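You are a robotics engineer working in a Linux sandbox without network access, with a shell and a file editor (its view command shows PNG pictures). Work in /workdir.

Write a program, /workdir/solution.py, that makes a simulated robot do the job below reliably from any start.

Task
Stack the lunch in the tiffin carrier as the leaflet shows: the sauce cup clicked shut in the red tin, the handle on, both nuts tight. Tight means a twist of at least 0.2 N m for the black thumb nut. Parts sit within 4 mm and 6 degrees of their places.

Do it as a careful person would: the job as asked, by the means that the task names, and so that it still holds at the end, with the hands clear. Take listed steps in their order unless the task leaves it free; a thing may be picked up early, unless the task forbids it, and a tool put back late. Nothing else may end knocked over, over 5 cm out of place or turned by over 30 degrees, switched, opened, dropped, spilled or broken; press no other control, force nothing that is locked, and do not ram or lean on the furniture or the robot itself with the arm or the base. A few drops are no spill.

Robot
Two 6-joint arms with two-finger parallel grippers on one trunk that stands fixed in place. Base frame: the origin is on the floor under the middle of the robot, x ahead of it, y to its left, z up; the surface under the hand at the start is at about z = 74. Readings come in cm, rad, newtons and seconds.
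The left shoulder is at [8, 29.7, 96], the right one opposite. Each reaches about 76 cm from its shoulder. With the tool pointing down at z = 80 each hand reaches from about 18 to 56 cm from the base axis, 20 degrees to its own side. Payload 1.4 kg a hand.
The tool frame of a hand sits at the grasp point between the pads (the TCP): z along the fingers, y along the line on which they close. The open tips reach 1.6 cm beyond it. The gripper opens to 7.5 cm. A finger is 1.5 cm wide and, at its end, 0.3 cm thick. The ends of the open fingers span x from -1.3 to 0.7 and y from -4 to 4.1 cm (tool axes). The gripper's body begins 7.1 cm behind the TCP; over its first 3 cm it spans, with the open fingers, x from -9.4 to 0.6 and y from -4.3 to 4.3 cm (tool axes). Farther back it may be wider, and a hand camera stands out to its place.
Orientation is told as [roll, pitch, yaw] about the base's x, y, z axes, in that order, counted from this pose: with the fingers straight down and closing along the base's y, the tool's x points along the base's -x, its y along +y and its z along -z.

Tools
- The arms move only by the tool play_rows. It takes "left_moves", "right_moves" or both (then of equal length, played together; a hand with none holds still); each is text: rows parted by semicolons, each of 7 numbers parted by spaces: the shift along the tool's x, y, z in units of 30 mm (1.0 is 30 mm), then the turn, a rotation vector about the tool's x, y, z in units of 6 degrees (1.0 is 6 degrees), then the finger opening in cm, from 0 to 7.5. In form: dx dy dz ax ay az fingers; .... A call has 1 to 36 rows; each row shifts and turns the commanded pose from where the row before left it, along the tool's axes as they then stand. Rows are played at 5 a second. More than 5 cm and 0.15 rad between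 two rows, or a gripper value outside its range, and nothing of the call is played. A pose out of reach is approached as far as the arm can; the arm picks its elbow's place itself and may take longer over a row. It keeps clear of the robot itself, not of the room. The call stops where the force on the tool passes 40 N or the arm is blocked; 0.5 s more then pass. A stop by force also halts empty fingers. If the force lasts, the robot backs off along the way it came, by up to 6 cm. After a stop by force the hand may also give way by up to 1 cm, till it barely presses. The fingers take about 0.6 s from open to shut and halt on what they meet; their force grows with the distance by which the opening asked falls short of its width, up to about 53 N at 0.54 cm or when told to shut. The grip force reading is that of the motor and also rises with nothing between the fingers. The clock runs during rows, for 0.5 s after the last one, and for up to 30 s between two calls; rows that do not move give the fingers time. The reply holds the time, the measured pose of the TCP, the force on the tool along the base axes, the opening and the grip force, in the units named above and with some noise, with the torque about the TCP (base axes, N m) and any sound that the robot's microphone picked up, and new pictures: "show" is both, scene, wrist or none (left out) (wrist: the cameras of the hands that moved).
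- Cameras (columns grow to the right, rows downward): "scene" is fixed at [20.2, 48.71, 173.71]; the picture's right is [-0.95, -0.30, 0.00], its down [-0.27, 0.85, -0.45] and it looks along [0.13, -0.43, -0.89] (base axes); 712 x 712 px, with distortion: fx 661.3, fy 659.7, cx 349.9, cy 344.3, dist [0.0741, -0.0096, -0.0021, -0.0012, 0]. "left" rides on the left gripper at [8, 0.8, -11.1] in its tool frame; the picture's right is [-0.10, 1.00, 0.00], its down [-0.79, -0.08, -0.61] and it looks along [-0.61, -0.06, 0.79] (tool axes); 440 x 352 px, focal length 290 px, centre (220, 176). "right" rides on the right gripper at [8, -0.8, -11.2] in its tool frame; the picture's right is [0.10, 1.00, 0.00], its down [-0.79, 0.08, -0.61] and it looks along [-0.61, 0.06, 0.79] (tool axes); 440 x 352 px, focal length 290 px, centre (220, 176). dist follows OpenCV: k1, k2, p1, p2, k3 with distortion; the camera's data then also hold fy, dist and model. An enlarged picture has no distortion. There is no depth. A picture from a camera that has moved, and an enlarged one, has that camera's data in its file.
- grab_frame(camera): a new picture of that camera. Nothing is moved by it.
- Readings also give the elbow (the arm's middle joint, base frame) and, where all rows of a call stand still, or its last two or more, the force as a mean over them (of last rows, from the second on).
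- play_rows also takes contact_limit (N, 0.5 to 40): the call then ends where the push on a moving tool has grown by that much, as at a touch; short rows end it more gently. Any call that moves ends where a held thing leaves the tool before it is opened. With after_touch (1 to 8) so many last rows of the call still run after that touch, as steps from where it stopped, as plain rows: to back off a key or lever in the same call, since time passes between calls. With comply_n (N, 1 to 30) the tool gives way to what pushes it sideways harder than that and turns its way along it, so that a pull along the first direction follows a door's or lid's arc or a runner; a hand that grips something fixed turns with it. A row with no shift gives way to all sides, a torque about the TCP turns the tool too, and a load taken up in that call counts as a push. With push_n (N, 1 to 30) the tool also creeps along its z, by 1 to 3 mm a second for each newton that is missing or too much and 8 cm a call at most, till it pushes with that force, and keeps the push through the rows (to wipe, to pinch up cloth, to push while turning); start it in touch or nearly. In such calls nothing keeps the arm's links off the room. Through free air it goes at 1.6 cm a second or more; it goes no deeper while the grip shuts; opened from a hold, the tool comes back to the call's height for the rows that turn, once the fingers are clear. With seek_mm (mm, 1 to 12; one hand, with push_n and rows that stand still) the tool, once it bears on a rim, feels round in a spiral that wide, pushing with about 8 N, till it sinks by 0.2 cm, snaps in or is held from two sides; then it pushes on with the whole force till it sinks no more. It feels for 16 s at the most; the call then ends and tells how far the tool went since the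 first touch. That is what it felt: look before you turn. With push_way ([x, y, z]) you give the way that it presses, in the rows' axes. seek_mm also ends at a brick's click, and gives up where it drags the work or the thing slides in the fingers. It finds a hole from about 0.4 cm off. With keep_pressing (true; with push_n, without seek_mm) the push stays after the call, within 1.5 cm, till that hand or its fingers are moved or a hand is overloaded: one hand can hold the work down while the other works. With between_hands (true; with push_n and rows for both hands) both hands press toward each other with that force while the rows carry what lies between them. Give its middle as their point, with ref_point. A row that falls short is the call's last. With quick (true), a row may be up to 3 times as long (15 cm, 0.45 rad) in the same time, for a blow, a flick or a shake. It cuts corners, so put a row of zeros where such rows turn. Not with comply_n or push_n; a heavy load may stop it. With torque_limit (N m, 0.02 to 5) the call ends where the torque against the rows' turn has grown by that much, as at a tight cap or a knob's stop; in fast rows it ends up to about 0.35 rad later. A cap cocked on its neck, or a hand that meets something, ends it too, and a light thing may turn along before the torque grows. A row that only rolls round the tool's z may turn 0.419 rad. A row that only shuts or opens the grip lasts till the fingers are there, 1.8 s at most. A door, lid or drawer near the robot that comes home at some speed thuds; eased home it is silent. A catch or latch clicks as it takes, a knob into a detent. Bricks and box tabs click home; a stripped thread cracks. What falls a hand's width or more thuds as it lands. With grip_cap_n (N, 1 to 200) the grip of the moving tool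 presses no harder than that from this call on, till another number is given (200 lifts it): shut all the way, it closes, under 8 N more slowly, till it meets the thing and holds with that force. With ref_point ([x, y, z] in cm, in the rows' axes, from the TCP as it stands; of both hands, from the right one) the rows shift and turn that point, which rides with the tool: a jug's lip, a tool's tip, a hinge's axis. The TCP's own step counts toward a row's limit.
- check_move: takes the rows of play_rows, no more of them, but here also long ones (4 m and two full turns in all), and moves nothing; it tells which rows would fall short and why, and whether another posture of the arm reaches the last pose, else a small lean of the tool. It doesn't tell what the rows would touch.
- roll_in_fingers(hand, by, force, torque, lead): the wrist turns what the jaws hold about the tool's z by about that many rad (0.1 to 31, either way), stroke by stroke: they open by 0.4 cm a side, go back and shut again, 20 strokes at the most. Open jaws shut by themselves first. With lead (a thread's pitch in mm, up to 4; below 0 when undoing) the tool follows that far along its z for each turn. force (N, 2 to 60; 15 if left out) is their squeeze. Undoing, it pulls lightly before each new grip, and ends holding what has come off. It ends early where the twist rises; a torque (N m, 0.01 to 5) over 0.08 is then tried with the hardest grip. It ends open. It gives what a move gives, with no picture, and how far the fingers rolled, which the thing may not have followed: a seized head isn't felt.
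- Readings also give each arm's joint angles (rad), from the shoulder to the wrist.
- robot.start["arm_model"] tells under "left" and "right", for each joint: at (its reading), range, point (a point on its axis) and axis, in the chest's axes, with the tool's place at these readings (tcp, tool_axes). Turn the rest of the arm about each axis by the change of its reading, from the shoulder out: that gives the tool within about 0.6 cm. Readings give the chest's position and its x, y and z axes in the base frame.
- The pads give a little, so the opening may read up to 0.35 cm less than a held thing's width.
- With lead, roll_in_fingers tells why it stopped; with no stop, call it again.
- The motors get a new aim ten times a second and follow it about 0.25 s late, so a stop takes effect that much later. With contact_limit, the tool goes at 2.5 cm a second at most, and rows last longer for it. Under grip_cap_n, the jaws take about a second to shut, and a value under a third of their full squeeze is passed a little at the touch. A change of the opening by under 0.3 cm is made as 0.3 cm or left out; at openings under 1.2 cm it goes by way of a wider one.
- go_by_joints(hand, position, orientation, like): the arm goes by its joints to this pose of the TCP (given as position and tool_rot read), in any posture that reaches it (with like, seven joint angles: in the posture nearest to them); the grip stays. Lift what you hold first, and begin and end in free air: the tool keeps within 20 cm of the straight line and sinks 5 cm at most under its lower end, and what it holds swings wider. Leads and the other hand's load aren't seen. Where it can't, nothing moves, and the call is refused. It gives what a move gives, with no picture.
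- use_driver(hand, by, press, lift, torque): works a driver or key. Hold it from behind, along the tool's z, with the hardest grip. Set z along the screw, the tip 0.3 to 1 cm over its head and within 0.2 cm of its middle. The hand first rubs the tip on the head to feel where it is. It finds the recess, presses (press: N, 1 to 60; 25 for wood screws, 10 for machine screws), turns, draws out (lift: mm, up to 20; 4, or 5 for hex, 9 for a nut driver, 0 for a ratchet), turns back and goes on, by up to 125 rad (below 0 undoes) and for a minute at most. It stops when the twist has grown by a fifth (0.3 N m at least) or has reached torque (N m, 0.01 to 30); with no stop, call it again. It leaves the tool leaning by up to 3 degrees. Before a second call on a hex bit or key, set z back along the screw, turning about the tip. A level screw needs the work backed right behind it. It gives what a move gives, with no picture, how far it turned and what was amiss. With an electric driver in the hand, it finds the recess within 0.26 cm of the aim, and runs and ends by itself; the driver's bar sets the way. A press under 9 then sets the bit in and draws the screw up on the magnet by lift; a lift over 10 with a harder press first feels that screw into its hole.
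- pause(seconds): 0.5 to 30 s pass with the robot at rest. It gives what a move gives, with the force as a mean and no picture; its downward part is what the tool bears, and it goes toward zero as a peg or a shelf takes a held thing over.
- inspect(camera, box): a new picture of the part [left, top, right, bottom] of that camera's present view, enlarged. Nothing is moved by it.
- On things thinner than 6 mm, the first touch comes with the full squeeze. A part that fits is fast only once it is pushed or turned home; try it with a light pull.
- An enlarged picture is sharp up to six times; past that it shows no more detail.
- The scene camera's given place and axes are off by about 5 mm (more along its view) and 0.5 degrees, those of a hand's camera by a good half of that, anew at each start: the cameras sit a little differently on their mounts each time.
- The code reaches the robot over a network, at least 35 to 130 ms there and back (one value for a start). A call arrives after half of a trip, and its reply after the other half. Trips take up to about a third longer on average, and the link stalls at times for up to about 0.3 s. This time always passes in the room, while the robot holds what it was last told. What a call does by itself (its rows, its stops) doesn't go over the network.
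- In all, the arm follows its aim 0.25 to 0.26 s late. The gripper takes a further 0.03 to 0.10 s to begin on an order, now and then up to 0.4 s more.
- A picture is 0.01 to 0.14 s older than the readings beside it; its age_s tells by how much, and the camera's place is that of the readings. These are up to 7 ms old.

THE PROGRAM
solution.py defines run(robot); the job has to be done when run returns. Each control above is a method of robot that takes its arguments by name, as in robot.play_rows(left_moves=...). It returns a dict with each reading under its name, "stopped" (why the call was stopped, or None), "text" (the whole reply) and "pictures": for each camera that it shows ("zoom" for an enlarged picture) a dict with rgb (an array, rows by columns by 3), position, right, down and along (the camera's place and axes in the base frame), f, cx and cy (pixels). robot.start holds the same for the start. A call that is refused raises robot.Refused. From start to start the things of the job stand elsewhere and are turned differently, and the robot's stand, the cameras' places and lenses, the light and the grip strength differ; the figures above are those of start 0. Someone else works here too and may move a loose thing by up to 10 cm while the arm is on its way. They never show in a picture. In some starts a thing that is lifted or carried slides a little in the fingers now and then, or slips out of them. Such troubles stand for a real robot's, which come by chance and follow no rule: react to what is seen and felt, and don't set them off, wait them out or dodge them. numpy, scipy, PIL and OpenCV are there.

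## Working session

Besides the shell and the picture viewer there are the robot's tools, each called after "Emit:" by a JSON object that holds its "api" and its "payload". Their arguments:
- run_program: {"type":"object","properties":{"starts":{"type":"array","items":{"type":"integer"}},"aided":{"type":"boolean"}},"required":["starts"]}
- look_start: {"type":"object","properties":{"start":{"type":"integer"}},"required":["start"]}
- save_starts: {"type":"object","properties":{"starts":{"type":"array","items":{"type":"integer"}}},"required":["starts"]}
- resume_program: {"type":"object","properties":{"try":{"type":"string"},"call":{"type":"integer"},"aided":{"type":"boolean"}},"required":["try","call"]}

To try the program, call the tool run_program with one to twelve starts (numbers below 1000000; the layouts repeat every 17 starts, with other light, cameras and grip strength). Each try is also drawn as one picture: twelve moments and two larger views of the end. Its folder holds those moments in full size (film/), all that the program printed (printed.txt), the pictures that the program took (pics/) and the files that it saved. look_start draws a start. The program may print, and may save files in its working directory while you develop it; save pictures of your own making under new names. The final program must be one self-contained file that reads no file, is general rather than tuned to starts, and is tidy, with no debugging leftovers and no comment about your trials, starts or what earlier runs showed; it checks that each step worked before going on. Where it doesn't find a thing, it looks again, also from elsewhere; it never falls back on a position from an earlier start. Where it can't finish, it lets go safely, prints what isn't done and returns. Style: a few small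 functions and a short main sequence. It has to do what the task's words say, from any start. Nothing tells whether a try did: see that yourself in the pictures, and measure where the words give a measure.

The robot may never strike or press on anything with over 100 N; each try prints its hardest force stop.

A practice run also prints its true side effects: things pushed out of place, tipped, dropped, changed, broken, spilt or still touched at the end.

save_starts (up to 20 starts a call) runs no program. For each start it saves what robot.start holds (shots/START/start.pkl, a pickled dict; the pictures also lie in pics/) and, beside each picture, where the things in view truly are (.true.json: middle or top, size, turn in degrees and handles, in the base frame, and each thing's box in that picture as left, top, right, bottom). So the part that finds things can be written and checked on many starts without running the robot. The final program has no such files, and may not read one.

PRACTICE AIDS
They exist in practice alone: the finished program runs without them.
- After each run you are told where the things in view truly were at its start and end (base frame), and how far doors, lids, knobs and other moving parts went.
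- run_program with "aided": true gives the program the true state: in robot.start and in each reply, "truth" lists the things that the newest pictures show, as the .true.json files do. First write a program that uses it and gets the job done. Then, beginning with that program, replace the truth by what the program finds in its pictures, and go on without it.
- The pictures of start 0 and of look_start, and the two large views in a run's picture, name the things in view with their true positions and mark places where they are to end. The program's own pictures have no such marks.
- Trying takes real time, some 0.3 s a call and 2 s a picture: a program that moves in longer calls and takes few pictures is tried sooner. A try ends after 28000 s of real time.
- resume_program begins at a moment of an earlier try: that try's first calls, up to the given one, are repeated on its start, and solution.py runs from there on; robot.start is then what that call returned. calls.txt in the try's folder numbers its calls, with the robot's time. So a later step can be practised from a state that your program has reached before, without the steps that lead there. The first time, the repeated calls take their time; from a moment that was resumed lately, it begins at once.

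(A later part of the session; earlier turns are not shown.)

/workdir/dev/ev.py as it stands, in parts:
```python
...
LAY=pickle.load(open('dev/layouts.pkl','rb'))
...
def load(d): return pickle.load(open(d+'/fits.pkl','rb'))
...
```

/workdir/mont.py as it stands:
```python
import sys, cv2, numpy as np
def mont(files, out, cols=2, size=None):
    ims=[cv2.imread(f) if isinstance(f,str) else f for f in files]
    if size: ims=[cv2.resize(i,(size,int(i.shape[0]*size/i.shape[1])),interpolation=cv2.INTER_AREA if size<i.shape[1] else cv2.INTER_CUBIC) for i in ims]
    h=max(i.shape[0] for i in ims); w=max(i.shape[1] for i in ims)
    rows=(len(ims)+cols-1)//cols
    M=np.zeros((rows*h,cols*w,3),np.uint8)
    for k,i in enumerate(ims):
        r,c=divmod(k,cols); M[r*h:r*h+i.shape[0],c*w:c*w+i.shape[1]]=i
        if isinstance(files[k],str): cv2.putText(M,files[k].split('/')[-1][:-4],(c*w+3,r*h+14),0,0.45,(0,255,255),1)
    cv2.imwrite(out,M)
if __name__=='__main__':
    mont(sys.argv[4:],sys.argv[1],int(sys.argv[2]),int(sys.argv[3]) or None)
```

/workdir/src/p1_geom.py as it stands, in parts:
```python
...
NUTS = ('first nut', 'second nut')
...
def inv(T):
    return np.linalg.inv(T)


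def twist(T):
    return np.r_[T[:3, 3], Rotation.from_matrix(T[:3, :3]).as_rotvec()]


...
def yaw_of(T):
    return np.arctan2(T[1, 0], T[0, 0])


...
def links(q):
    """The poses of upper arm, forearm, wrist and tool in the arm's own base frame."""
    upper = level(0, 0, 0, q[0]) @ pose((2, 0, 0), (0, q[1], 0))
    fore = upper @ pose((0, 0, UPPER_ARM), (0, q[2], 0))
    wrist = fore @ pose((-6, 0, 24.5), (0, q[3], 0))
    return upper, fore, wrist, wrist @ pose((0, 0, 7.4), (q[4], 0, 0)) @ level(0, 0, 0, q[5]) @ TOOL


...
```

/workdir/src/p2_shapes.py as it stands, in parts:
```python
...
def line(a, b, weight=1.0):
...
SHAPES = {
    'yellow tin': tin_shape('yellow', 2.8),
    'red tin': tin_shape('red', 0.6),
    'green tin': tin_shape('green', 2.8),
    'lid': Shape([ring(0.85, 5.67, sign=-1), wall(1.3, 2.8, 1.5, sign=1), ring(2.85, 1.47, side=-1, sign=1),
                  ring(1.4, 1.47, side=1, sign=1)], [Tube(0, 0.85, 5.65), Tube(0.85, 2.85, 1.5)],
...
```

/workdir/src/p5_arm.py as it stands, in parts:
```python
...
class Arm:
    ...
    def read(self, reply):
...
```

```bash
cd /workdir; cat src/p7_plan.py src/p8_skills.py dev/dbg.py dev/exp7.py
```

```text
# ---------------------------------------------------------------- planning

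PADS = pose((0.4, 0, -0.7))  # from the middle of the pads to the TCP
TIN_GRIP = Grip(width=0.33, opening=2.2, tips=3.35, force=200)
NUT_GRIP = Grip(width=2.6, opening=4.2, tips=0.4, force=200)
GRIPS = {'frame': Grip(0.58, 3.5, 13.0, 200), 'yellow tin': TIN_GRIP, 'green tin': TIN_GRIP, 'red tin': TIN_GRIP,
         'cup': Grip(4.1, 5.6, 1.05, 12), 'cap': Grip(4.8, 6.3, 0.25, 12), 'lid': Grip(3.0, 5.0, 1.6, 200),
         'handle': Grip(1.6, 4.0, 5.8, 200), 'first nut': NUT_GRIP, 'second nut': NUT_GRIP}
# On what each part sits, where on it, and the heights over that seat at which it is lined up on its way down.
SEATS = {'yellow tin': Seat('frame', (0, 0, 0.4), (16.6, 15.75)), 'green tin': Seat('frame', (0, 0, 5.0), (12.0, 11.15)),
         'red tin': Seat('frame', (0, 0, 9.6), (7.4, 6.55)), 'cup': Seat('red tin', (0, 0, 0.6), (5.5, 1.0)),
         'cap': Seat('cup', (0, 0, 2.0), (4.0, 1.2)), 'lid': Seat('red tin', (0, 0, 4.6), (6.0, 0.9)),
         'handle': Seat('frame', (0, 0, 14.3), (6.1, 5.25)),
         'first nut': Seat('frame', (ROD, 0, 18.9), (1.6, 0.65)), 'second nut': Seat('frame', (-ROD, 0, 18.9), (1.6, 0.65))}
LIFT = 4.0


def grasps(name, tilts=(0, 10, 20, 30)):
    """The tool poses in which a thing can be held, in the thing's own frame."""
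    around = np.radians(np.arange(0, 360, 15))
    across = around[np.abs(np.sin(around)) > 0.7]
    if 'tin' in name:
        spots = [(5.35 * np.cos(a), 5.35 * np.sin(a), a + s * np.pi / 2) for a in across for s in (-1, 1)]
    elif name == 'frame':
        spots = [(x, 0, a) for x in (-ROD, ROD) for a in across]
    else:
        spots = [(0, 0, a) for a in (around[::12] if name == 'handle' else around)]
    return [tool_pose((x, y, GRIPS[name].tips + 0.9 * np.cos(tilt) + np.sin(tilt)), yaw, tilt) @ PADS
            for tilt in np.radians(tilts) for x, y, yaw in spots]


def alike(name):
    """The turns that leave a thing the same."""
    return [level(0, 0, 0, a) for a in np.arange(0, 6.28, SHAPES[name].period or 15 * DEG)]


def strain(arm, without=()):
    """A function that tells how awkward it is to work at a tool pose and to rise from it; infinite if impossible."""
    clearance, known = arm.world.obstacles(arm, [arm.world.other(arm).side, *without]), {}

    def cost(T, width, rise):
        qs = [arm.solve(raised(T, h)) for h in (0, rise / 2, rise)]
        room = min(map(joint_room, qs))
        if room < 0.05:
            return np.inf
        free = min(clearance(q, width) for q in qs)
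        return 0.1 / room + 0.5 / free + (1 + T[2, 2]) * 3 if free > 0.15 else np.inf

    def remembered(T, width, rise):
        key = (*T.round(2).ravel(), width, rise)
        if key not in known:
            known[key] = cost(T, width, rise)
        return known[key]
    return remembered


def best_carry(costs, name, start, goal, rise, tilts=(0, 10, 20, 30)):
    """The easiest way for one arm to take a thing from start to goal: (cost, grasp, goal turned to suit)."""
    best, grip = (np.inf, None, None), GRIPS[name]
    for G in grasps(name, tilts):
        taking = costs(start @ G, grip.opening, LIFT)
        for turn in alike(name) if taking < best[0] else ():
            total = taking + costs(goal @ turn @ G, grip.width + 1.0, rise)
            if total < best[0]:
                best = total, G, turn
    return best


# ---------------------------------------------------------------- handling

TOUCH = 12


def holds(arm, name):
    return GRIPS[name].width * 0.8 - 0.12 < arm.width < GRIPS[name].width + 0.35


def take(arm, name, G):
    """Grips a thing with the tool at G on it."""
    world, grip = arm.world, GRIPS[name]
    park(world.other(arm))
    planned = world.pose(name)
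    arm.fingers(grip.opening)
    arm.travel(raised(planned @ G, LIFT))
    if not world.look(arm, name)[0] or gap(world.pose(name), planned)[0] > 1:
        raise Trouble(f'the {name} is not where it was')
    arm.settle(raised(world.pose(name) @ G, 2.0), 0.1)
    world.look(arm, name)
    if arm.move(world.pose(name) @ G, 0.5, contact_limit=TOUCH)['stopped']:
        raise Trouble(f'the fingers met something at the {name}')
    arm.settle(world.pose(name) @ G, 0.06)
    arm.fingers(0, grip_cap_n=grip.force)
    if not holds(arm, name):
        raise Trouble(f'the fingers missed the {name}')
    world.put(name, world.pose(name), HELD, arm.side)


def tool_for(arm, name, T):
    """The tool pose that gives the held thing the pose T."""
    return T @ inv(arm.world.pose(name)) @ arm.tool()


def let_go(arm, name, T, carrier=None, rise=LIFT):
    """Opens the fingers on a thing that now rests at T, and rises from it."""
    arm.fingers(GRIPS[name].width + 1.0)
    arm.world.put(name, T, RESTING, carrier)
    arm.move(raised(arm.tool(), rise))


def line_up(arm, name, base, goal):
    """Steers the held thing to goal() with both cameras."""
    world = arm.world
    watcher = world.other(arm)
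    for _ in range(7):
        arm.settle(tool_for(arm, name, goal()))
        seen = world.look(watcher, name, base)
        own = world.look(arm, name, base)
        D = inv(goal()) @ world.pose(name)
        rim = np.array([(x, 0, 3) for x in (-1, 1)]) * (min(SHAPES[name].radius, ROD), 0, 1)
        miss = apply(D, rim) - rim
        log('  line', name, seen, own, miss.round(2).tolist(), np.degrees(twist(D)[3:]).round(1))
        if seen[0] and np.abs(miss[:, :2]).max() < 0.05 and np.abs(miss[:, 2]).max() < 0.12:
            return
    raise Trouble(f'the {name} could not be lined up')


def bring(arm, name, turn):
    """Carries the held part to its seat and lowers it there."""
    world, seat = arm.world, SEATS[name]
    goal = lambda height: raised(world.pose(seat.base) @ pose(seat.place) @ turn, height)
    arm.move(raised(arm.tool(), LIFT))
    world.look(arm, name)
    arm.travel(tool_for(arm, name, goal(seat.stations[0] + 0.8)))
    watch(world.other(arm), [name, seat.base], sink=seat.stations[0])
    for height in seat.stations:
        line_up(arm, name, seat.base, lambda: goal(height))
    while height > 0:
        height = max(height - (0.8 if height > seat.stations[1] - 1 else 3), 0)
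        reply = arm.move(tool_for(arm, name, goal(height)), 0.4, contact_limit=TOUCH)
        log('  down', name, round(height, 2), reply['stopped'], arm.force, (inv(goal(height)) @ world.pose(name))[:3, 3], arm.width)
        if reply['stopped']:
            break
    return goal(0)


import pickle, time
FITS = []; EVENTS = []; _state = dict(n=0)
_view0 = Arm.view
def _view(self, picture):
    v = _view0(self, picture); v.picture = picture; _state['n'] += 1; v.n = _state['n']; v.side = self.side; return v
Arm.view = _view
_fit0 = View.fit
def _fit(self, shape, T, S):
    r = _fit0(self, shape, T, S); self.last = r
    if r[3] > 0.2: FITS.append(dict(n=self.n, side=self.side, pic=self.picture, name=self.name, T=T, S=S, r=r, bodies=self.tags, world=self.eye @ T @ pose(r[0][:3], r[0][3:]), mode=_state.get('mode')))
    return r
View.fit = _fit
_ALL = [*FINGERS, *HAND, CAMERA, *ARM, *SHAPES.values()]
_aim0 = World.aim
def _aim(self, view, arm, name):
    _aim0(self, view, arm, name); view.name = name; view.eye = arm.eye()
    view.tags = [([i for i, b in enumerate(_ALL) if b is body][0], T.astype(np.float32)) for body, T in view.bodies]
World.aim = _aim
_meas0 = World.measure
def _meas(self, view, arm, name):
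    _state['mode'] = 'measure'; r = _meas0(self, view, arm, name); _state['mode'] = 'search'
    if r is not None: FITS[-1]['ok'] = r; log(f'  see {arm.side[0]}#{view.n} {name} {r} hits {view.last[2]:.2f} share {view.last[3]:.2f} x {view.last[0].round(2)}')
    return r
World.measure = _meas
_logf = []
def log(*a):
    _logf.append(' '.join(str(x) for x in a))
def dump():
    open('log.txt', 'w').write('\n'.join(_logf) + '\n'); pickle.dump(FITS, open('fits.pkl', 'wb'))
np.set_printoptions(precision=2, suppress=True, linewidth=200)
class Spy:
    def __init__(s, robot): s.robot = robot; s.start = robot.start; s.Refused = robot.Refused; s.n = 0; s.truth = {}
    def __getattr__(s, k):
        f = getattr(s.robot, k)
        def g(**a):
            r = f(**a); s.n += 1; _state['call'] = s.n
            snd = r.get('sound') or [l for l in r['text'].split('\n') if 'sound' in l.lower() or 'heard' in l.lower()]
            if r.get('stopped') or snd: log('  !!', s.n, k, r.get('stopped'), snd)
            for t in r.get('truth') or []: s.truth[t['name']] = t
            s.last = r
            return r
        return g
def tell(spy, *names):
    r = spy.grab_frame(camera='scene')
    log('TRUTH call', spy.n, [(t['name'], t['centre'], t['foot_top_z'], t['yaw'], t.get('tilt')) for t in r.get('truth') or [] if any(n in t['name'] for n in names)])
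def run(robot):
    spy=Spy(robot); w=World(spy); t=time.process_time()
    try:
        survey(w)
        m=(w.pose('grey tray')[:2,3]+w.pose('brown tray')[:2,3])/2+[-5,0]; F=level(*m,74,25*DEG); arm=w.arms['right']
        park(w.arms['left']); c,G,turn=best_carry(strain(arm,['frame']),'frame',w.pose('frame'),F,7.5); log('FRAME',c)
        take(arm,'frame',G); a=arm.tool(); b=F@turn@G
        arm.move(raised(a,1.2),.5); tell(spy,'frame'); arm.move(raised(b,1.2),1.0); tell(spy,'frame'); arm.move(b,.4); let_go(arm,'frame',F@turn,rise=7.5); tell(spy,'frame')
        watch(arm,['frame']); log(w.look(arm,'frame'))
        for n,seat in list(SEATS.items())[:5]:
            goal=w.pose(seat.base)@pose(seat.place)
            plans=[(best_carry(strain(a),n,w.pose(n),goal,seat.stations[0]),a) for a in w.arms.values()]
            (c,G,turn),arm=min(plans,key=lambda p:p[0][0]); log('PART',n,arm.side,c,'call',spy.n)
            take(arm,n,G); log('  width',arm.width); T=bring(arm,n,turn); tell(spy,'tin','frame','cup')
            let_go(arm,n,T,'frame',seat.stations[0]+1); log(w.look(w.other(arm),n,seat.base)); tell(spy,'tin','frame','cup')
    except Trouble as e: print(e)
    finally:
        dump(); print('cpu',round(time.process_time()-t),'pics',_state['n'])
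```

View /workdir/start0/pics/000_scene.png

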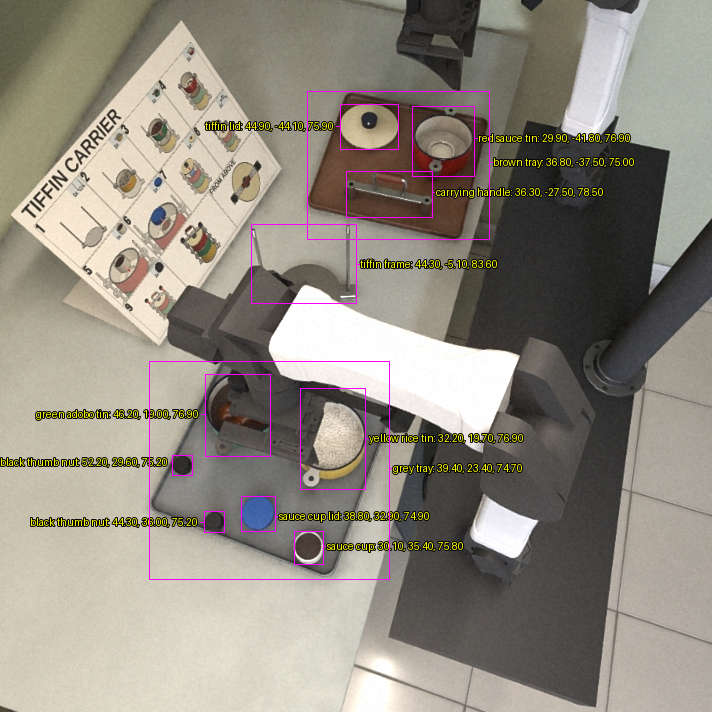

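```bash
cd /workdir; cat dev/lib.py dev/ev.py dev/truth.py dev/t_plan.py; cat shots/0/pics/*scene*.true.json | head -c 3000; ls runs/009_start17; cat runs/009_start17/printed.txt | head -20; tail -5 runs/009_start17/log.txt
```

```text
import sys,glob,pickle,json,time,os
sys.path.insert(0,'/workdir')
from mont import mont
for _f in sorted(glob.glob('/workdir/src/p*.py')): exec(compile(open(_f).read(),_f,'exec'))
exec(open('/workdir/dev/truth.py').read())
np.set_printoptions(precision=2,suppress=True,linewidth=160)
class Fake:
    def __init__(s,start): s.start=start
exec(open('/workdir/dev/lib.py').read())
LAY=pickle.load(open('dev/layouts.pkl','rb'))
LAY[11]['grey tray']=level(50.1,14,74,-np.pi/2)
ALL=[*FINGERS,*HAND,CAMERA,*ARM,*SHAPES.values()]
def load(d): return pickle.load(open(d+'/fits.pkl','rb'))
def fview(f):
    v=View(f['pic']); v.bodies=[(ALL[i],T.astype(float)) for i,T in f['bodies']]; return v
def fdraw(f,scale=1,r=None):
    v=fview(f); r=r or f['r']; x=r[0]
    im=cv2.resize(np.clip(v.rgb[...,::-1]*(100/v.rgb.mean()),0,255).astype(np.uint8),None,fx=scale,fy=scale,interpolation=cv2.INTER_CUBIC)
    for T,c in ((f['T'],(0,0,255)),(f['T']@pose(x[:3],x[3:]),(0,255,0))):
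        for u in v.points(SHAPES[f['name']],T,spacing=7)[1]: cv2.circle(im,tuple((((u+.5)*scale-.5)*16).astype(int)),12,c,-1,cv2.LINE_AA,4)
    cv2.putText(im,f"{f['side'][0]}#{f['n']} {f['name']} {r[2]:.2f} {r[3]:.2f} {f.get('ok')}",(2,im.shape[0]-6),0,.5,(0,255,255),1); return im
NM={'tiffin frame':'frame','yellow rice tin':'yellow tin','green adobo tin':'green tin','red sauce tin':'red tin','sauce cup':'cup','tiffin lid':'lid','carrying handle':'handle','sauce cup lid':'cap','black thumb nut':'first nut','grey tray':'grey tray','brown tray':'brown tray'}
def truths(tl):
    o={}
    for t in tl:
        if t['name'] in NM:
            n=NM[t['name']]
            if n in o and n=='first nut': n='second nut'
            o[n]=level(*t['centre'][:2],t['foot_top_z'][0],t['yaw']*DEG)
    return o
def draw(world,view,arm,names=None,scale=1):
    im=cv2.resize(np.clip(view.rgb[...,::-1]*(100/view.rgb.mean()),0,255).astype(np.uint8),None,fx=scale,fy=scale,interpolation=cv2.INTER_CUBIC)
    for n in names or world.things:
        world.aim(view,arm,n)
        for u in view.points(SHAPES[n],inv(arm.eye())@world.pose(n),spacing=5)[1]: cv2.circle(im,tuple((((u+.5)*scale-.5)*16).astype(int)),12,(0,255,0),-1,cv2.LINE_AA,4)
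    return im
exec(open('/workdir/dev/ev.py').read())
def mk(s):
    w=World(Fake(pickle.load(open(f'shots/{s}/start.pkl','rb'))))
    for n,T in LAY[s].items(): w.put(n,T,RESTING)
    return w
def sim(w,F):
    w.put('frame',F,RESTING); out=[]
    for n,seat in SEATS.items():
        goal=w.pose(seat.base)@pose(seat.place); r=[]
        for a in w.arms.values():
            c=best_carry(strain(a),n,w.pose(n),goal,seat.stations[0],(0,) if 'nut' in n else (0,10,20,30))
            r.append((c[0],a.side[0],c[1]))
        c=min(r,key=lambda c:c[0]); out.append(f'{n[:3]}:{c[1]}{c[0]:.1f}/{np.degrees(np.arccos(-c[2][2,2])):.0f}' if c[2] is not None else f'{n[:3]}:----')
        w.put(n,goal,RESTING)
    return out
if __name__=='__main__':
  for s in map(int,sys.argv[1:]):
    g,b=LAY[s]['grey tray'][:2,3],LAY[s]['brown tray'][:2,3]; m=(g+b)/2+[-5,0]
    for yaw in (-30,0,30,90):
        t=time.time(); print(s,m,yaw,' '.join(sim(mk(s),level(*m,74,yaw*DEG))),round(time.time()-t))
{"time_s": 0.0, "things": [{"name": "tiffin frame", "centre": [44.3, -5.1, 83.6], "size": [16.6, 11.6, 19.2], "yaw": -159.0, "tilt": 0, "foot_top_z": [74.0, 93.2], "box": [251, 224, 356, 303]}, {"name": "yellow rice tin", "centre": [32.2, 19.7, 76.9], "size": [16.3, 11.0, 5.0], "yaw": -93.0, "tilt": 0, "foot_top_z": [74.4, 79.4], "box": [300, 388, 365, 489]}, {"name": "green adobo tin", "centre": [46.2, 19.0, 76.9], "size": [16.3, 11.0, 5.0], "yaw": -93.0, "tilt": 0, "foot_top_z": [74.4, 79.4], "box": [205, 374, 270, 456]}, {"name": "red sauce tin", "centre": [29.9, -41.8, 76.9], "size": [16.3, 11.0, 5.0], "yaw": -88.0, "tilt": 0, "foot_top_z": [74.4, 79.4], "box": [412, 106, 474, 176]}, {"name": "sauce cup", "centre": [30.1, 35.4, 75.8], "size": [4.1, 4.1, 2.8], "yaw": 30.0, "tilt": 0, "foot_top_z": [74.4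, 77.2], "box": [294, 531, 323, 564]}, {"name": "tiffin lid", "centre": [44.9, -44.1, 75.9], "size": [11.3, 11.3, 3.0], "yaw": -34.0, "tilt": 0, "foot_top_z": [74.4, 77.4], "box": [340, 104, 398, 149]}, {"name": "carrying handle", "centre": [36.3, -27.5, 78.5], "size": [16.0, 2.0, 8.2], "yaw": 2.0, "tilt": 0, "foot_top_z": [74.4, 82.6], "box": [346, 171, 432, 217]}, {"name": "sauce cup lid", "centre": [38.8, 32.9, 74.9], "size": [4.8, 4.8, 1.1], "yaw": 87.0, "tilt": 0, "foot_top_z": [74.4, 75.5], "box": [241, 496, 275, 531]}, {"name": "black thumb nut", "centre": [44.3, 36.0, 75.2], "size": [2.6, 2.6, 1.7], "yaw": 97.0, "tilt": 0, "foot_top_z": [74.4, 76.1], "box": [204, 511, 224, 532]}, {"name": "black thumb nut", "centre": [52.2, 29.6, 75.2], "size": [2.6, 2.6, 1.7], "yaw": -87.0, "tilt": 0, "foot_top_z": [74.4, 76.1], "box": [172, 455, 192, 475]}, {"name": "brown tray", "centre": [36.8, -37.5, 75.0], "size": [29.0, 29.0, 2.0], "yaw": -88.0, "tilt": 0, "foot_top_z": [74.0, 76.0], "box": [307, 91, 489, 239]}, {"name": "grey tray", "centre": [39.4, 23.4, 74.7], "size": [29.0, 29.0, 1.4], "yaw": -93.0, "tilt": 0, "foot_top_z": [74.0, 75.4], "box": [149, 361, 389, 579]}]}calls.txt
film
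film.png
fits.pkl
log.txt
pics
printed.txt
solution.py
the right arm finds no free way
cpu 32 pics 37
  see r#36 yellow tin True hits 0.89 share 0.91 x [ 0.56  1.24  0.27  0.   -0.01  0.03]
  see r#36 grey tray True hits 1.00 share 0.45 x [ 0.27  0.1  -0.03  0.01 -0.01  0.01]
  see r#36 cap True hits 1.00 share 1.00 x [-0.03  0.18 -0.04  0.    0.    0.  ]
  see r#37 frame True hits 0.88 share 0.97 x [ 0.01  0.   -0.04  0.   -0.    0.  ]
FRAME 0.6566700307104539
```

```bash
cd /workdir; cat dev/exp8.py; cat > /tmp/a.py <<'E'
exec(open('/workdir/dev/lib.py').read())
for s in (17,):
    D=pickle.load(open(f'runs/010_start{s}/fr.pkl','rb')); print(len(D))
    pc=None
    for c,q,q2,f in D[:48]:
        if pc is not None: print('dcmd',np.degrees(c-pc),'dq',np.degrees(q-pq),'e',np.degrees(c-q))
        pc=c;pq=q2
E
python3 /tmp/a.py
```

```text
import pickle
def run(robot):
    w=World(robot); out=[]; rng=np.random.default_rng(1)
    for a in w.arms.values(): park(a)
    for side,P in (('right',(30,0.3,5,0.2,0.1,0)),('left',(44,-0.1,3,0.5,0.45,0))):
        a=w.arms[side]; a.travel(a.from_polar(*P)); q0=a.q.copy(); c=a.q.copy(); rec=[(c.copy(),a.q.copy(),a.q.copy(),a.force)]
        for i in range(70):
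            s=rng.choice([0.1,0.25,0.6,1.5])*DEG; n=c+rng.normal(size=6)*s-0.2*(c-q0)
            st=twist(inv(links(c)[3])@links(n)[3]); c=n
            row=' '.join(f'{v:.5f}' for v in (*st[:3]/3,*st[3:]/(6*DEG),7.5))
            try: a.read(robot.play_rows(**{side+'_moves':row+';0 0 0 0 0 0 7.5'}))
            except robot.Refused as e: print(e); break
            q1=a.q.copy()
            if i%5==0: a.read(robot.pause(seconds=3))
            rec.append((c.copy(),q1,a.q.copy(),a.force))
        out.append(rec); park(a)
    pickle.dump(out,open('fr.pkl','wb'))
2Traceback (most recent call last):
  File "/tmp/a.py", line 5, in <module>
    for c,q,q2,f in D[:48]:
        ^^^^^^^^
ValueError: too many values to unpack (expected 4)
```

```bash
cd /workdir; cat > /tmp/a.py <<'E'
exec(open('/workdir/dev/lib.py').read())
import matplotlib; matplotlib.use('Agg'); import matplotlib.pyplot as P
fig,ax=P.subplots(4,6,figsize=(18,11))
k=0
for s in (17,32):
  for D in pickle.load(open(f'runs/010_start{s}/fr.pkl','rb')):
    c,q,q2,f=[np.array(x) for x in zip(*D)]
    for j in range(6):
        dq=np.degrees(q[1:,j]-q2[:-1,j]); e=np.degrees(c-q)[1:,j]
        ax[k,j].plot(dq.clip(-1.5,1.5),e,'.'); ax[k,j].grid()
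    k+=1
P.tight_layout(); P.savefig('/tmp/f.png',dpi=70)
E
python3 /tmp/a.py
```

```text
Traceback (most recent call last):
  File "/tmp/a.py", line 2, in <module>
    import matplotlib; matplotlib.use('Agg'); import matplotlib.pyplot as P
    ^^^^^^^^^^^^^^^^^
ModuleNotFoundError: No module named 'matplotlib'
```

```bash
cd /workdir; cat > dev/plot.py <<'E'
import numpy as np, cv2
def panel(series,w=260,h=200,xl=None,yl=None,title='',lines=False):
    im=np.full((h,w,3),255,np.uint8); X=np.concatenate([np.ravel(s[0]) for s in series]); Y=np.concatenate([np.ravel(s[1]) for s in series])
    xl=xl or (X.min()-1e-6,X.max()+1e-6); yl=yl or (Y.min()-1e-6,Y.max()+1e-6)
    f=lambda x,y:(int(5+(x-xl[0])/(xl[1]-xl[0])*(w-10)),int(h-5-(y-yl[0])/(yl[1]-yl[0])*(h-22)))
    cv2.line(im,f(xl[0],0),f(xl[1],0),(200,200,200)); cv2.line(im,f(0,yl[0]),f(0,yl[1]),(200,200,200))
    for (x,y),c in zip(series,[(200,0,0),(0,0,200),(0,150,0),(0,150,200),(150,0,150),(0,0,0)]*9):
        p=[f(a,b) for a,b in zip(x,y)]
        for a in p: cv2.circle(im,a,2,c,-1)
        if lines: cv2.polylines(im,[np.array(p)],False,c)
    cv2.putText(im,f'{title} x {xl[0]:.2f}..{xl[1]:.2f} y {yl[0]:.2f}..{yl[1]:.2f}',(2,11),0,.36,(0,0,0)); cv2.rectangle(im,(0,0),(w-1,h-1),(0,0,0)); return im
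def grid(ps,cols,out):
    ps=ps+[ps[0]*0]*(-len(ps)%cols); cv2.imwrite(out,np.vstack([np.hstack(ps[i:i+cols]) for i in range(0,len(ps),cols)]))
E
cat > /tmp/a.py <<'E'
exec(open('/workdir/dev/lib.py').read()); exec(open('/workdir/dev/plot.py').read())
ps=[]
for s in (17,32):
  for D in pickle.load(open(f'runs/010_start{s}/fr.pkl','rb')):
    c,q,q2,f=[np.array(x) for x in zip(*D)]
    for j in range(6):
        dq=np.degrees(q[1:,j]-q2[:-1,j]); e=np.degrees(c-q)[1:,j]
        ps.append(panel([(dq.clip(-1.5,1.5),e)],w=220,h=170,title=f'j{j+1}'))
grid(ps,6,'/tmp/f.png')
E
python3 /tmp/a.py
```

```text
(no output)
```

View /tmp/f.png

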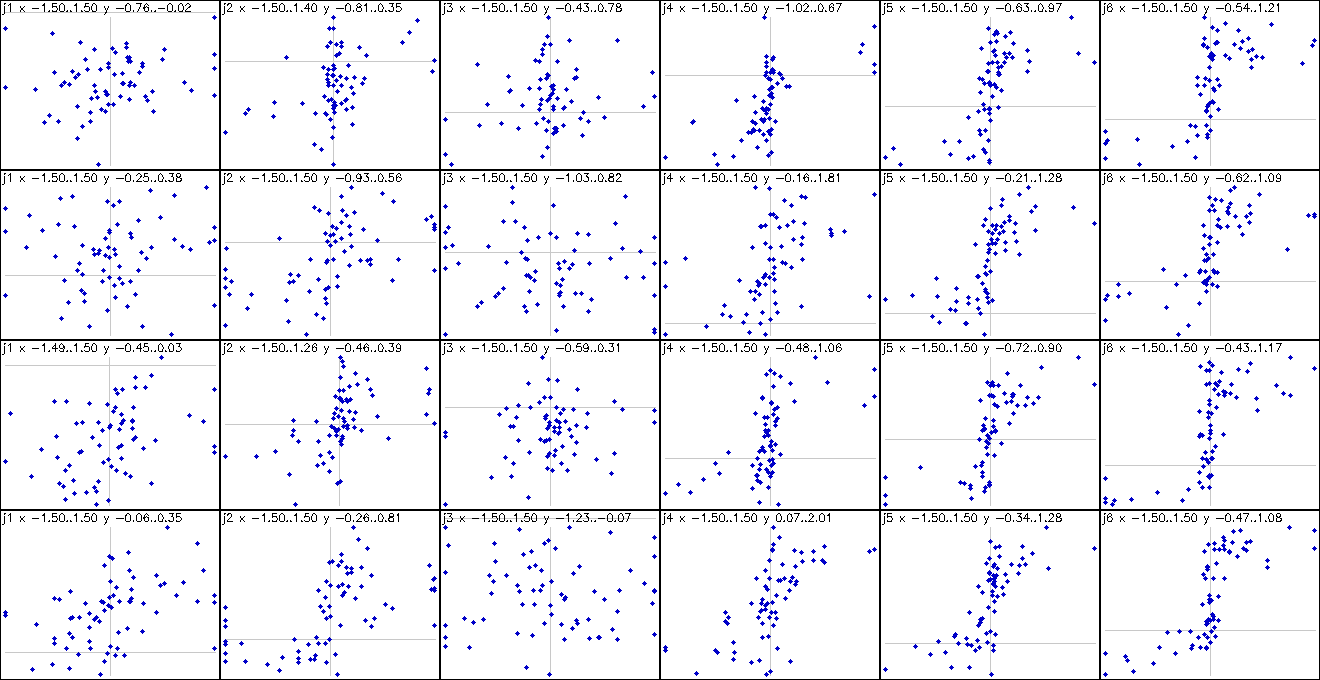

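```bash
cd /workdir; cat > /tmp/a.py <<'E'
exec(open('/workdir/dev/lib.py').read())
for s in (17,32):
  for D in pickle.load(open(f'runs/010_start{s}/fr.pkl','rb')):
    c,q,q2,f=[np.array(x) for x in zip(*D)]
    e=np.degrees(c-q)[1:]; dq=np.degrees(q[1:]-q2[:-1]); dc=np.degrees(c[1:]-c[:-1])
    print('corr e\n',np.corrcoef(e.T).round(2))
    E=np.array([twist(inv(links(b)[3])@links(a)[3]) for a,b in zip(c,q)])[1:]
    print('cart sd',E[:,:3].std(0),np.degrees(E[:,3:]).std(0))
    for j in (0,2):
        A=np.c_[np.delete(e,j,1),np.sign(dq[:,j]),dc[:,j],np.ones(len(e))]; k=np.linalg.lstsq(A,e[:,j],rcond=None)[0]; print(j,k,'res',(e[:,j]-A@k).std(),e[:,j].std())
E
python3 /tmp/a.py
```

```text
corr e
 [[ 1.    0.09 -0.05  0.07  0.24  0.02]
 [ 0.09  1.   -0.73  0.37  0.02  0.02]
 [-0.05 -0.73  1.   -0.51 -0.17 -0.01]
 [ 0.07  0.37 -0.51  1.   -0.02 -0.25]
 [ 0.24  0.02 -0.17 -0.02  1.    0.44]
 [ 0.02  0.02 -0.01 -0.25  0.44  1.  ]]
cart sd [0.13 0.12 0.09] [0.44 0.37 0.48]
0 [ 0.1   0.17  0.03  0.11 -0.01  0.02  0.05 -0.36] res 0.11472010948465891 0.13307015838098613
2 [ 0.21 -0.63 -0.18 -0.06 -0.03  0.01  0.09  0.05] res 0.13541201935595162 0.25098838921951455
corr e
 [[ 1.   -0.22  0.42 -0.26  0.31  0.11]
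 [-0.22  1.   -0.63  0.22 -0.12  0.04]
 [ 0.42 -0.63  1.   -0.42  0.3   0.03]
 [-0.26  0.22 -0.42  1.   -0.05  0.13]
 [ 0.31 -0.12  0.3  -0.05  1.    0.33]
 [ 0.11  0.04  0.03  0.13  0.33  1.  ]]
cart sd [0.22 0.16 0.19] [0.39 0.52 0.47]
0 [ 0.    0.12 -0.03  0.09  0.01  0.    0.04  0.08] res 0.12953484971337417 0.15161424893234443
2 [ 0.6  -0.58 -0.2   0.19 -0.01 -0.05  0.04 -0.24] res 0.2795823122516935 0.4235341868526068
corr e
 [[ 1.   -0.16  0.14  0.01  0.26  0.16]
 [-0.16  1.   -0.2   0.03 -0.08 -0.18]
 [ 0.14 -0.2   1.   -0.45 -0.28  0.16]
 [ 0.01  0.03 -0.45  1.    0.16 -0.1 ]
 [ 0.26 -0.08 -0.28  0.16  1.    0.45]
 [ 0.16 -0.18  0.16 -0.1   0.45  1.  ]]
cart sd [0.14 0.11 0.11] [0.42 0.38 0.48]
0 [-0.09  0.14  0.02  0.09  0.01  0.02  0.04 -0.24] res 0.08891131110427564 0.1113200712945658
2 [ 0.29 -0.09 -0.16 -0.13  0.07 -0.01  0.07 -0.06] res 0.12865846921068108 0.16889492421702898
corr e
 [[ 1.   -0.04  0.1  -0.18  0.09  0.17]
 [-0.04  1.   -0.56  0.17 -0.13  0.02]
 [ 0.1  -0.56  1.   -0.28  0.05  0.04]
 [-0.18  0.17 -0.28  1.    0.14  0.07]
 [ 0.09 -0.13  0.05  0.14  1.    0.25]
 [ 0.17  0.02  0.04  0.07  0.25  1.  ]]
cart sd [0.21 0.14 0.16] [0.42 0.52 0.48]
0 [-0.01  0.03 -0.02  0.04  0.02  0.02  0.04  0.13] res 0.07393347971264057 0.08977796221560025
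2 [ 0.08 -0.51 -0.11  0.01  0.01 -0.04  0.07 -0.4 ] res 0.2186435431012155 0.28055232410929065
```

```bash
cd /workdir; cat > /tmp/a.py <<'E'
exec(open('/workdir/dev/lib.py').read()); exec(open('/workdir/dev/plot.py').read())
ps=[]
for s in (17,):
  for D in pickle.load(open(f'runs/010_start{s}/fr.pkl','rb')):
    c,q,q2,f=[np.degrees(np.array(x))[:45] for x in zip(*D)]
    for j in range(6):
        t=np.arange(len(c)); ps.append(panel([(t,c[:,j]-c[0,j]),(t,q[:,j]-c[0,j])],w=440,h=200,title=f'j{j+1}',lines=True))
grid(ps,3,'/tmp/f.png')
E
python3 /tmp/a.py
```

```text
(no output)
```

View /tmp/f.png

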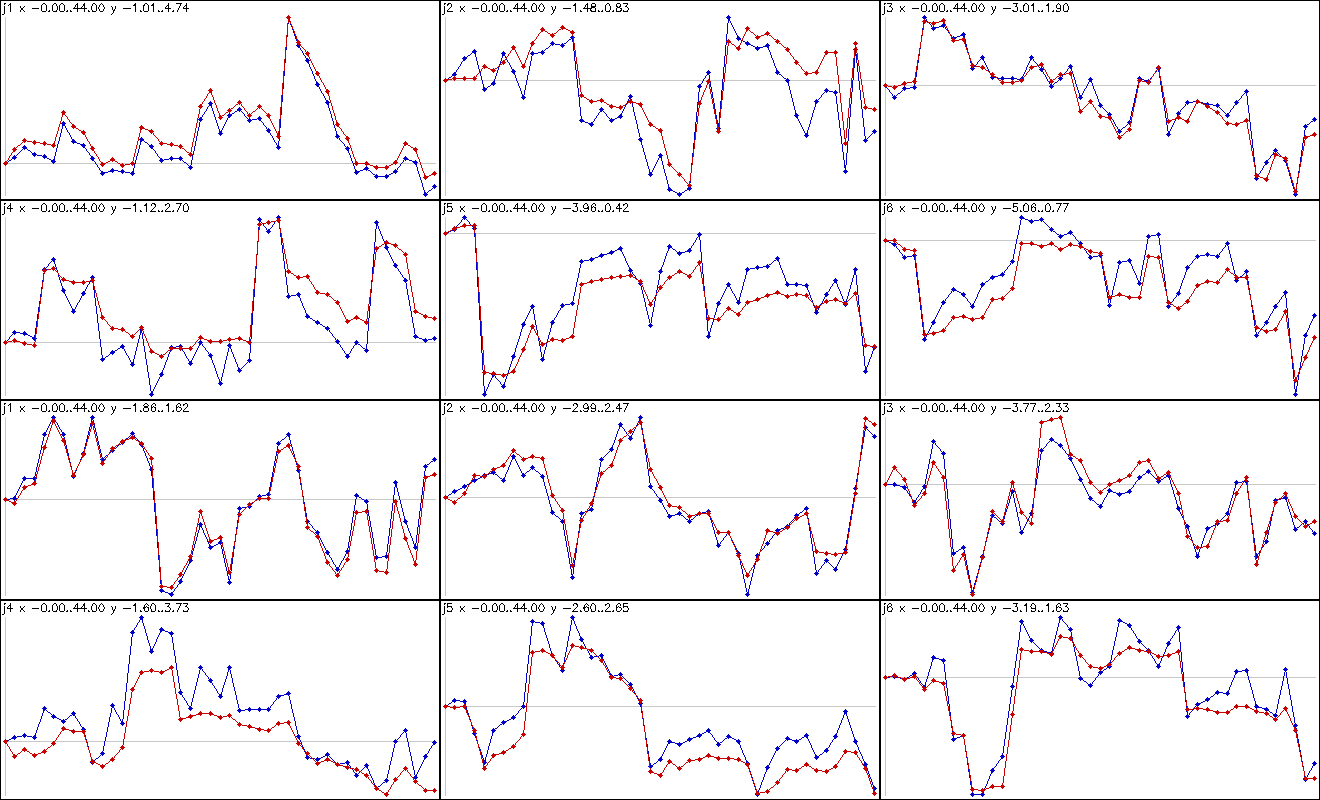

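```bash
cd /workdir; cat > /tmp/a.py <<'E'
exec(open('/workdir/dev/lib.py').read())
DS=[[np.degrees(np.array(x)) for x in zip(*D)] for s in (17,32) for D in pickle.load(open(f'runs/010_start{s}/fr.pkl','rb'))]
# forward model: given dcmd and state, predict dq
def fwd(dc,s,d,lam):
    lo,hi=sorted((0,dc))
    for _ in range(25):
        m=(lo+hi)/2; v=m+d*(np.sign(dc)-s)*(1-np.exp(-abs(m)/lam))
        if v>dc: hi=m
        else: lo=m
    return m
for j in range(6):
    res=[]
    for d in (0,.05,.1,.15,.2,.3,.4,.5,.6,.7):
      for lam in (.03,.06,.12,.25,.5):
        er=[]
        for c,q,q2,f in DS:
            s=0
            for i in range(1,len(c)):
                dq=q[i,j]-q2[i-1,j]; dc=c[i,j]-c[i-1,j]
                if i>3: er.append(fwd(dc,s,d,lam)-dq)
                m=q2[i,j]-q2[i-1,j]; s+=(np.sign(m)-s)*(1-np.exp(-abs(m)/lam))
        res.append((np.std(er),d,lam))
    print(j+1,'none %.3f'%res[0][0],[tuple(np.round(r,3).tolist()) for r in sorted(res)[:3]])
E
python3 /tmp/a.py
```

```text
1 none 0.135 [(0.125, 0.05, 0.25), (0.125, 0.05, 0.12), (0.126, 0.05, 0.06)]
2 none 0.292 [(0.209, 0.2, 0.06), (0.209, 0.2, 0.12), (0.211, 0.2, 0.03)]
3 none 0.333 [(0.32, 0.1, 0.5), (0.32, 0.15, 0.5), (0.321, 0.1, 0.25)]
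4 none 0.516 [(0.279, 0.6, 0.12), (0.28, 0.5, 0.12), (0.284, 0.6, 0.25)]
5 none 0.421 [(0.178, 0.5, 0.12), (0.182, 0.6, 0.25), (0.183, 0.5, 0.25)]
6 none 0.472 [(0.219, 0.5, 0.12), (0.222, 0.6, 0.12), (0.223, 0.6, 0.25)]
```

```bash
cd /workdir; cat > /tmp/a.py <<'E'
exec(open('/workdir/dev/lib.py').read())
DS=[[np.degrees(np.array(x)) for x in zip(*D)] for s in (17,32) for D in pickle.load(open(f'runs/010_start{s}/fr.pkl','rb'))]
for c,q,q2,f in DS:
    dc=c[1:]-c[:-1]; dq=q[1:]-q2[:-1]; n=np.linalg.norm(dc,axis=1)
    for lo,hi in ((0,.5),(.5,1),(1,2),(2,9)):
        k=(n>lo)&(n<=hi); k[0]=False; print(lo,k.sum(),'res',(dq-dc)[k].std(0),'dc',dc[k].std(0))
    k=n<1.2; k[0]=False
    K=np.linalg.lstsq(dc[k],dq[k],rcond=None)[0]; print(K.T.round(2),'res',(dq[k]-dc[k]@K).std(0))
E
python3 /tmp/a.py
```

```text
0 10 res [0.12 0.17 0.1  0.11 0.18 0.13] dc [0.17 0.15 0.1  0.09 0.16 0.12]
0.5 22 res [0.1  0.15 0.26 0.31 0.29 0.28] dc [0.34 0.2  0.26 0.31 0.36 0.34]
1 21 res [0.12 0.28 0.28 0.41 0.44 0.48] dc [0.73 0.41 0.52 0.48 0.59 0.59]
2 16 res [0.19 0.29 0.32 0.59 0.64 0.61] dc [1.51 1.07 1.23 1.57 1.65 1.82]
[[ 0.92 -0.02 -0.08 -0.03 -0.1   0.04]
 [-0.03  0.44 -0.04 -0.13 -0.   -0.08]
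 [-0.    0.36  0.68  0.16  0.01  0.11]
 [ 0.01 -0.26  0.13  0.16 -0.03 -0.11]
 [-0.09 -0.01  0.1   0.04  0.22 -0.01]
 [ 0.    0.03 -0.19  0.01  0.03  0.5 ]] res [0.1  0.13 0.18 0.11 0.1  0.19]
0 4 res [0.11 0.05 0.28 0.22 0.07 0.14] dc [0.19 0.18 0.12 0.12 0.08 0.09]
0.5 17 res [0.08 0.29 0.37 0.39 0.18 0.25] dc [0.23 0.32 0.34 0.34 0.28 0.25]
1 21 res [0.13 0.37 0.45 0.5  0.3  0.34] dc [0.6  0.62 0.65 0.62 0.58 0.44]
2 27 res [0.16 0.45 0.52 0.73 0.49 0.58] dc [1.11 1.54 1.58 1.37 1.   1.39]
[[ 0.8  -0.15  0.07  0.07 -0.   -0.02]
 [-0.22  0.39  0.07  0.14 -0.2  -0.07]
 [ 0.18  0.19  0.8   0.23  0.2   0.01]
 [-0.46 -0.23  0.17  0.05 -0.06  0.29]
 [ 0.17  0.1  -0.14  0.08  0.8  -0.28]
 [ 0.05  0.12 -0.17  0.15  0.13  0.24]] res [0.08 0.24 0.38 0.23 0.14 0.14]
0 10 res [0.08 0.16 0.13 0.14 0.14 0.16] dc [0.17 0.15 0.1  0.09 0.16 0.12]
0.5 22 res [0.09 0.15 0.18 0.31 0.3  0.29] dc [0.34 0.2  0.26 0.31 0.36 0.34]
1 21 res [0.16 0.2  0.23 0.39 0.4  0.53] dc [0.73 0.41 0.52 0.48 0.59 0.59]
2 16 res [0.18 0.28 0.26 0.59 0.62 0.7 ] dc [1.51 1.07 1.23 1.57 1.65 1.82]
[[ 0.86 -0.03  0.02 -0.08  0.02 -0.07]
 [ 0.18  0.53 -0.19 -0.02 -0.07  0.16]
 [-0.01 -0.01  0.72  0.14  0.05 -0.07]
 [ 0.08 -0.1   0.05  0.08 -0.05  0.05]
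 [-0.11  0.    0.18 -0.01  0.28 -0.03]
 [-0.01 -0.01  0.01  0.04  0.05  0.4 ]] res [0.11 0.12 0.14 0.09 0.11 0.19]
0 4 res [0.07 0.05 0.07 0.09 0.08 0.08] dc [0.19 0.18 0.12 0.12 0.08 0.09]
0.5 17 res [0.14 0.2  0.37 0.34 0.24 0.25] dc [0.23 0.32 0.34 0.34 0.28 0.25]
1 21 res [0.11 0.3  0.31 0.53 0.3  0.36] dc [0.6  0.62 0.65 0.62 0.58 0.44]
2 27 res [0.11 0.35 0.3  0.77 0.6  0.65] dc [1.11 1.54 1.58 1.37 1.   1.39]
[[ 0.78  0.02 -0.    0.05  0.01  0.02]
 [-0.37  0.67 -0.08 -0.08 -0.04  0.03]
 [ 0.77 -0.07  0.88  0.28  0.33 -0.  ]
 [-0.5   0.01 -0.02  0.13 -0.09  0.2 ]
 [ 0.09  0.24 -0.01  0.03  0.63 -0.22]
 [-0.04  0.17 -0.04  0.12  0.13  0.24]] res [0.11 0.15 0.25 0.18 0.16 0.12]
```

```bash
cd /workdir; cat > /tmp/a.py <<'E'
exec(open('/workdir/dev/lib.py').read())
DS=[[np.array(x) for x in zip(*D)] for s in (17,32) for D in pickle.load(open(f'runs/010_start{s}/fr.pkl','rb'))]
np.set_printoptions(precision=3)
for c,q,q2,f in DS:
    k=np.abs(q-q2).sum(1)>0
    print(np.degrees(q2-q)[k].std(0))
    E=np.array([twist(inv(links(a)[3])@links(b)[3]) for a,b in zip(q[k],q2[k])]); print(E[:,:3].std(0),np.degrees(E[:,3:]).std(0))
print(np.degrees(q2-q)[k][:8])
E
python3 /tmp/a.py; head -c 1500 runs/010_start17/calls.txt
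```

```text
[0.034 0.095 0.098 0.078 0.06  0.054]
[0.029 0.024 0.014] [0.063 0.075 0.039]
[0.029 0.063 0.07  0.081 0.059 0.044]
[0.039 0.021 0.033] [0.06  0.107 0.038]
[0.036 0.061 0.076 0.06  0.05  0.029]
[0.029 0.014 0.015] [0.051 0.064 0.041]
[0.037 0.071 0.113 0.088 0.075 0.07 ]
[0.031 0.027 0.029] [0.054 0.071 0.055]
[[-0.024 -0.106  0.178 -0.17  -0.063 -0.001]
 [ 0.034  0.024 -0.031  0.048  0.167  0.025]
 [-0.025 -0.031 -0.03   0.095 -0.059 -0.029]
 [-0.101  0.121  0.027 -0.13  -0.03  -0.098]
 [-0.036 -0.045  0.017 -0.012 -0.168 -0.027]
 [ 0.023  0.04  -0.106  0.086 -0.034 -0.088]
 [-0.034  0.028 -0.089  0.08  -0.041 -0.084]
 [ 0.026 -0.044  0.132 -0.094  0.01   0.024]]
1 5.4 s play_rows
2 8.7 s play_rows
3 14.8 s play_rows
4 15.9 s play_rows
5 19.5 s pause
6 20.5 s play_rows
7 21.6 s play_rows
8 22.6 s play_rows
9 23.6 s play_rows
10 24.6 s play_rows
11 28.2 s pause
12 29.2 s play_rows
13 30.2 s play_rows
14 31.2 s play_rows
15 32.2 s play_rows
16 33.3 s play_rows
17 36.9 s pause
18 37.9 s play_rows
19 38.9 s play_rows
20 39.9 s play_rows
21 40.9 s play_rows
22 41.9 s play_rows
23 45.6 s pause
24 46.6 s play_rows
25 47.6 s play_rows
26 48.6 s play_rows
27 49.6 s play_rows
28 50.8 s play_rows
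29 54.4 s pause
30 55.4 s play_rows
31 56.4 s play_rows
32 57.4 s play_rows
33 58.4 s play_rows
34 59.4 s play_rows
35 63.0 s pause
36 64.1 s play_rows
37 65.1 s play_rows
38 66.1 s play_rows
39 67.1 s play_rows
40 68.1 s play_rows
41 71.7 s pause
42 72.8 s play_rows
43 73.8 s play_rows
44 74.8 s play_rows
45 75.8 s play_rows
46 76.8 s play_rows
47 80.4 s pause
48 81.4 s play_rows
49 82.4 s play_rows
50 83.4 s play_rows
51 84.4 s play_rows
52 85.6 s play_rows
53 89.2 s pause
54 90.2 s play_rows
55 91.2 s play_rows
56 92.2 s play_rows
57 93.2 s play_rows
58 94.3 s play_rows
59 97.9 s pause
60 98.9 s play_rows
61 99.9 s play_rows
62 100.9 s play_rows
63 101.9 s play_rows
64 102.9 s play_rows
65 106.5 s pause
66 107.5 s play_rows
67 108.5 s play_rows
68 109.6 s play_rows
69 110.6 s play_rows
70 111.6 s play_rows
71 115.2 s pause
72 116.4 s play_rows
73 117.4 s play_rows
74 118.4 s play_rows
75 119.4 s play_rows
76 120.4 s play_rows
77 124.0 s pause
78 125.
```

```bash
cd /workdir; cat > /tmp/a.py <<'E'
exec(open('/workdir/dev/ev.py').read())
for s in range(17):
    L=LAY[s]; f=lambda n:'%5.1f %5.1f'%tuple(L[n][:2,3]) if n in L else '  -   -  '
    y=lambda n:'%4.0f'%(np.degrees((yaw_of(L[n])+SHAPES[n].period/2)%SHAPES[n].period-SHAPES[n].period/2)) if n in L else '-'
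    far=max(np.hypot(*(L[n][:2,3]-[6,30])) for n in NUTS if n in L)
    print(s,'G',f('grey tray'),y('grey tray'),'B',f('brown tray'),y('brown tray'),'F',f('frame'),y('frame'),'H',f('handle'),y('handle'),'nut r %.0f'%far, 'lid r %.0f'%np.hypot(*(L['lid'][:2,3]-[6,-30])))
E
python3 /tmp/a.py
```

```text
0 G  39.4  23.4   -3 B  36.8 -37.5    2 F  44.3  -5.1   21 H  36.3 -27.5    2 nut r 46 lid r 41
1 G  43.9  29.9    1 B  44.0 -29.4   -3 F  47.2   0.1   -1 H  44.5 -19.4   -3 nut r 48 lid r 46
2 G  45.4  14.0    7 B  44.5 -47.3   13 F  47.7 -17.1   77 H  42.2 -37.6   13 nut r 50 lid r 51
3 G  37.2   9.6    2 B  39.5 -54.5  -13 F  37.0 -18.9   68 H  41.7 -44.7  -13 nut r 42 lid r 49
4 G  37.3  15.0    0 B  41.7 -48.7   -4 F  34.9 -14.7  -49 H  42.3 -38.7   -4 nut r 42 lid r 49
5 G  46.0   6.7   -1 B  48.2 -51.0    6 F  44.8 -23.1  -85 H  47.1 -41.1    6 nut r 52 lid r 54
6 G  47.0  27.5    0 B  49.0 -34.1   -4 F  48.9  -1.0   66 H  49.7 -24.1   -4 nut r 52 lid r 51
7 G  35.9  26.9   -1 B  38.6 -31.0   -3 F  39.4  -0.4   87 H  39.1 -21.0   -3 nut r 43 lid r 40
8 G  44.4  20.5   -1 B  43.2 -42.7   -7 F  48.4 -13.8  -60 H  44.4 -32.8   -7 nut r 50 lid r 46
9 G  46.4  22.4   -1 B  50.6 -39.0    6 F  53.0  -6.7    6 H  49.5 -29.1    6 nut r 51 lid r 55
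10 G  42.7  24.8   -5 B  42.0 -35.6    0 F  50.2  -2.5  -41 H  42.0 -25.6    0 nut r 51 lid r 44
11 G  50.1  14.0    0 B  49.1 -48.0  -14 F  45.3 -14.9  -60 H  51.4 -38.3  -13 nut r 55 lid r 55
12 G  43.1  28.6    3 B  46.6 -35.1    4 F  46.3  -2.8   39 H  46.0 -25.1    4 nut r 50 lid r 49
13 G  42.3  14.8    2 B  43.4 -45.4   -1 F  44.3 -15.5  -66 H  43.6 -35.4   -1 nut r 46 lid r 49
14 G  47.7  22.9   -3 B  48.6 -38.1  -11 F  55.3  -8.7  -42 H  50.4 -28.2  -11 nut r 53 lid r 51
15 G  34.6  23.4    3 B  32.3 -38.2    0 F  29.2  -8.0  -65 H  32.4 -28.2    0 nut r 41 lid r 35
16 G  44.2  28.3    9 B  46.2 -32.3   -6 F  48.1  -1.5   77 H  47.2 -22.3   -6 nut r 47 lid r 47
```

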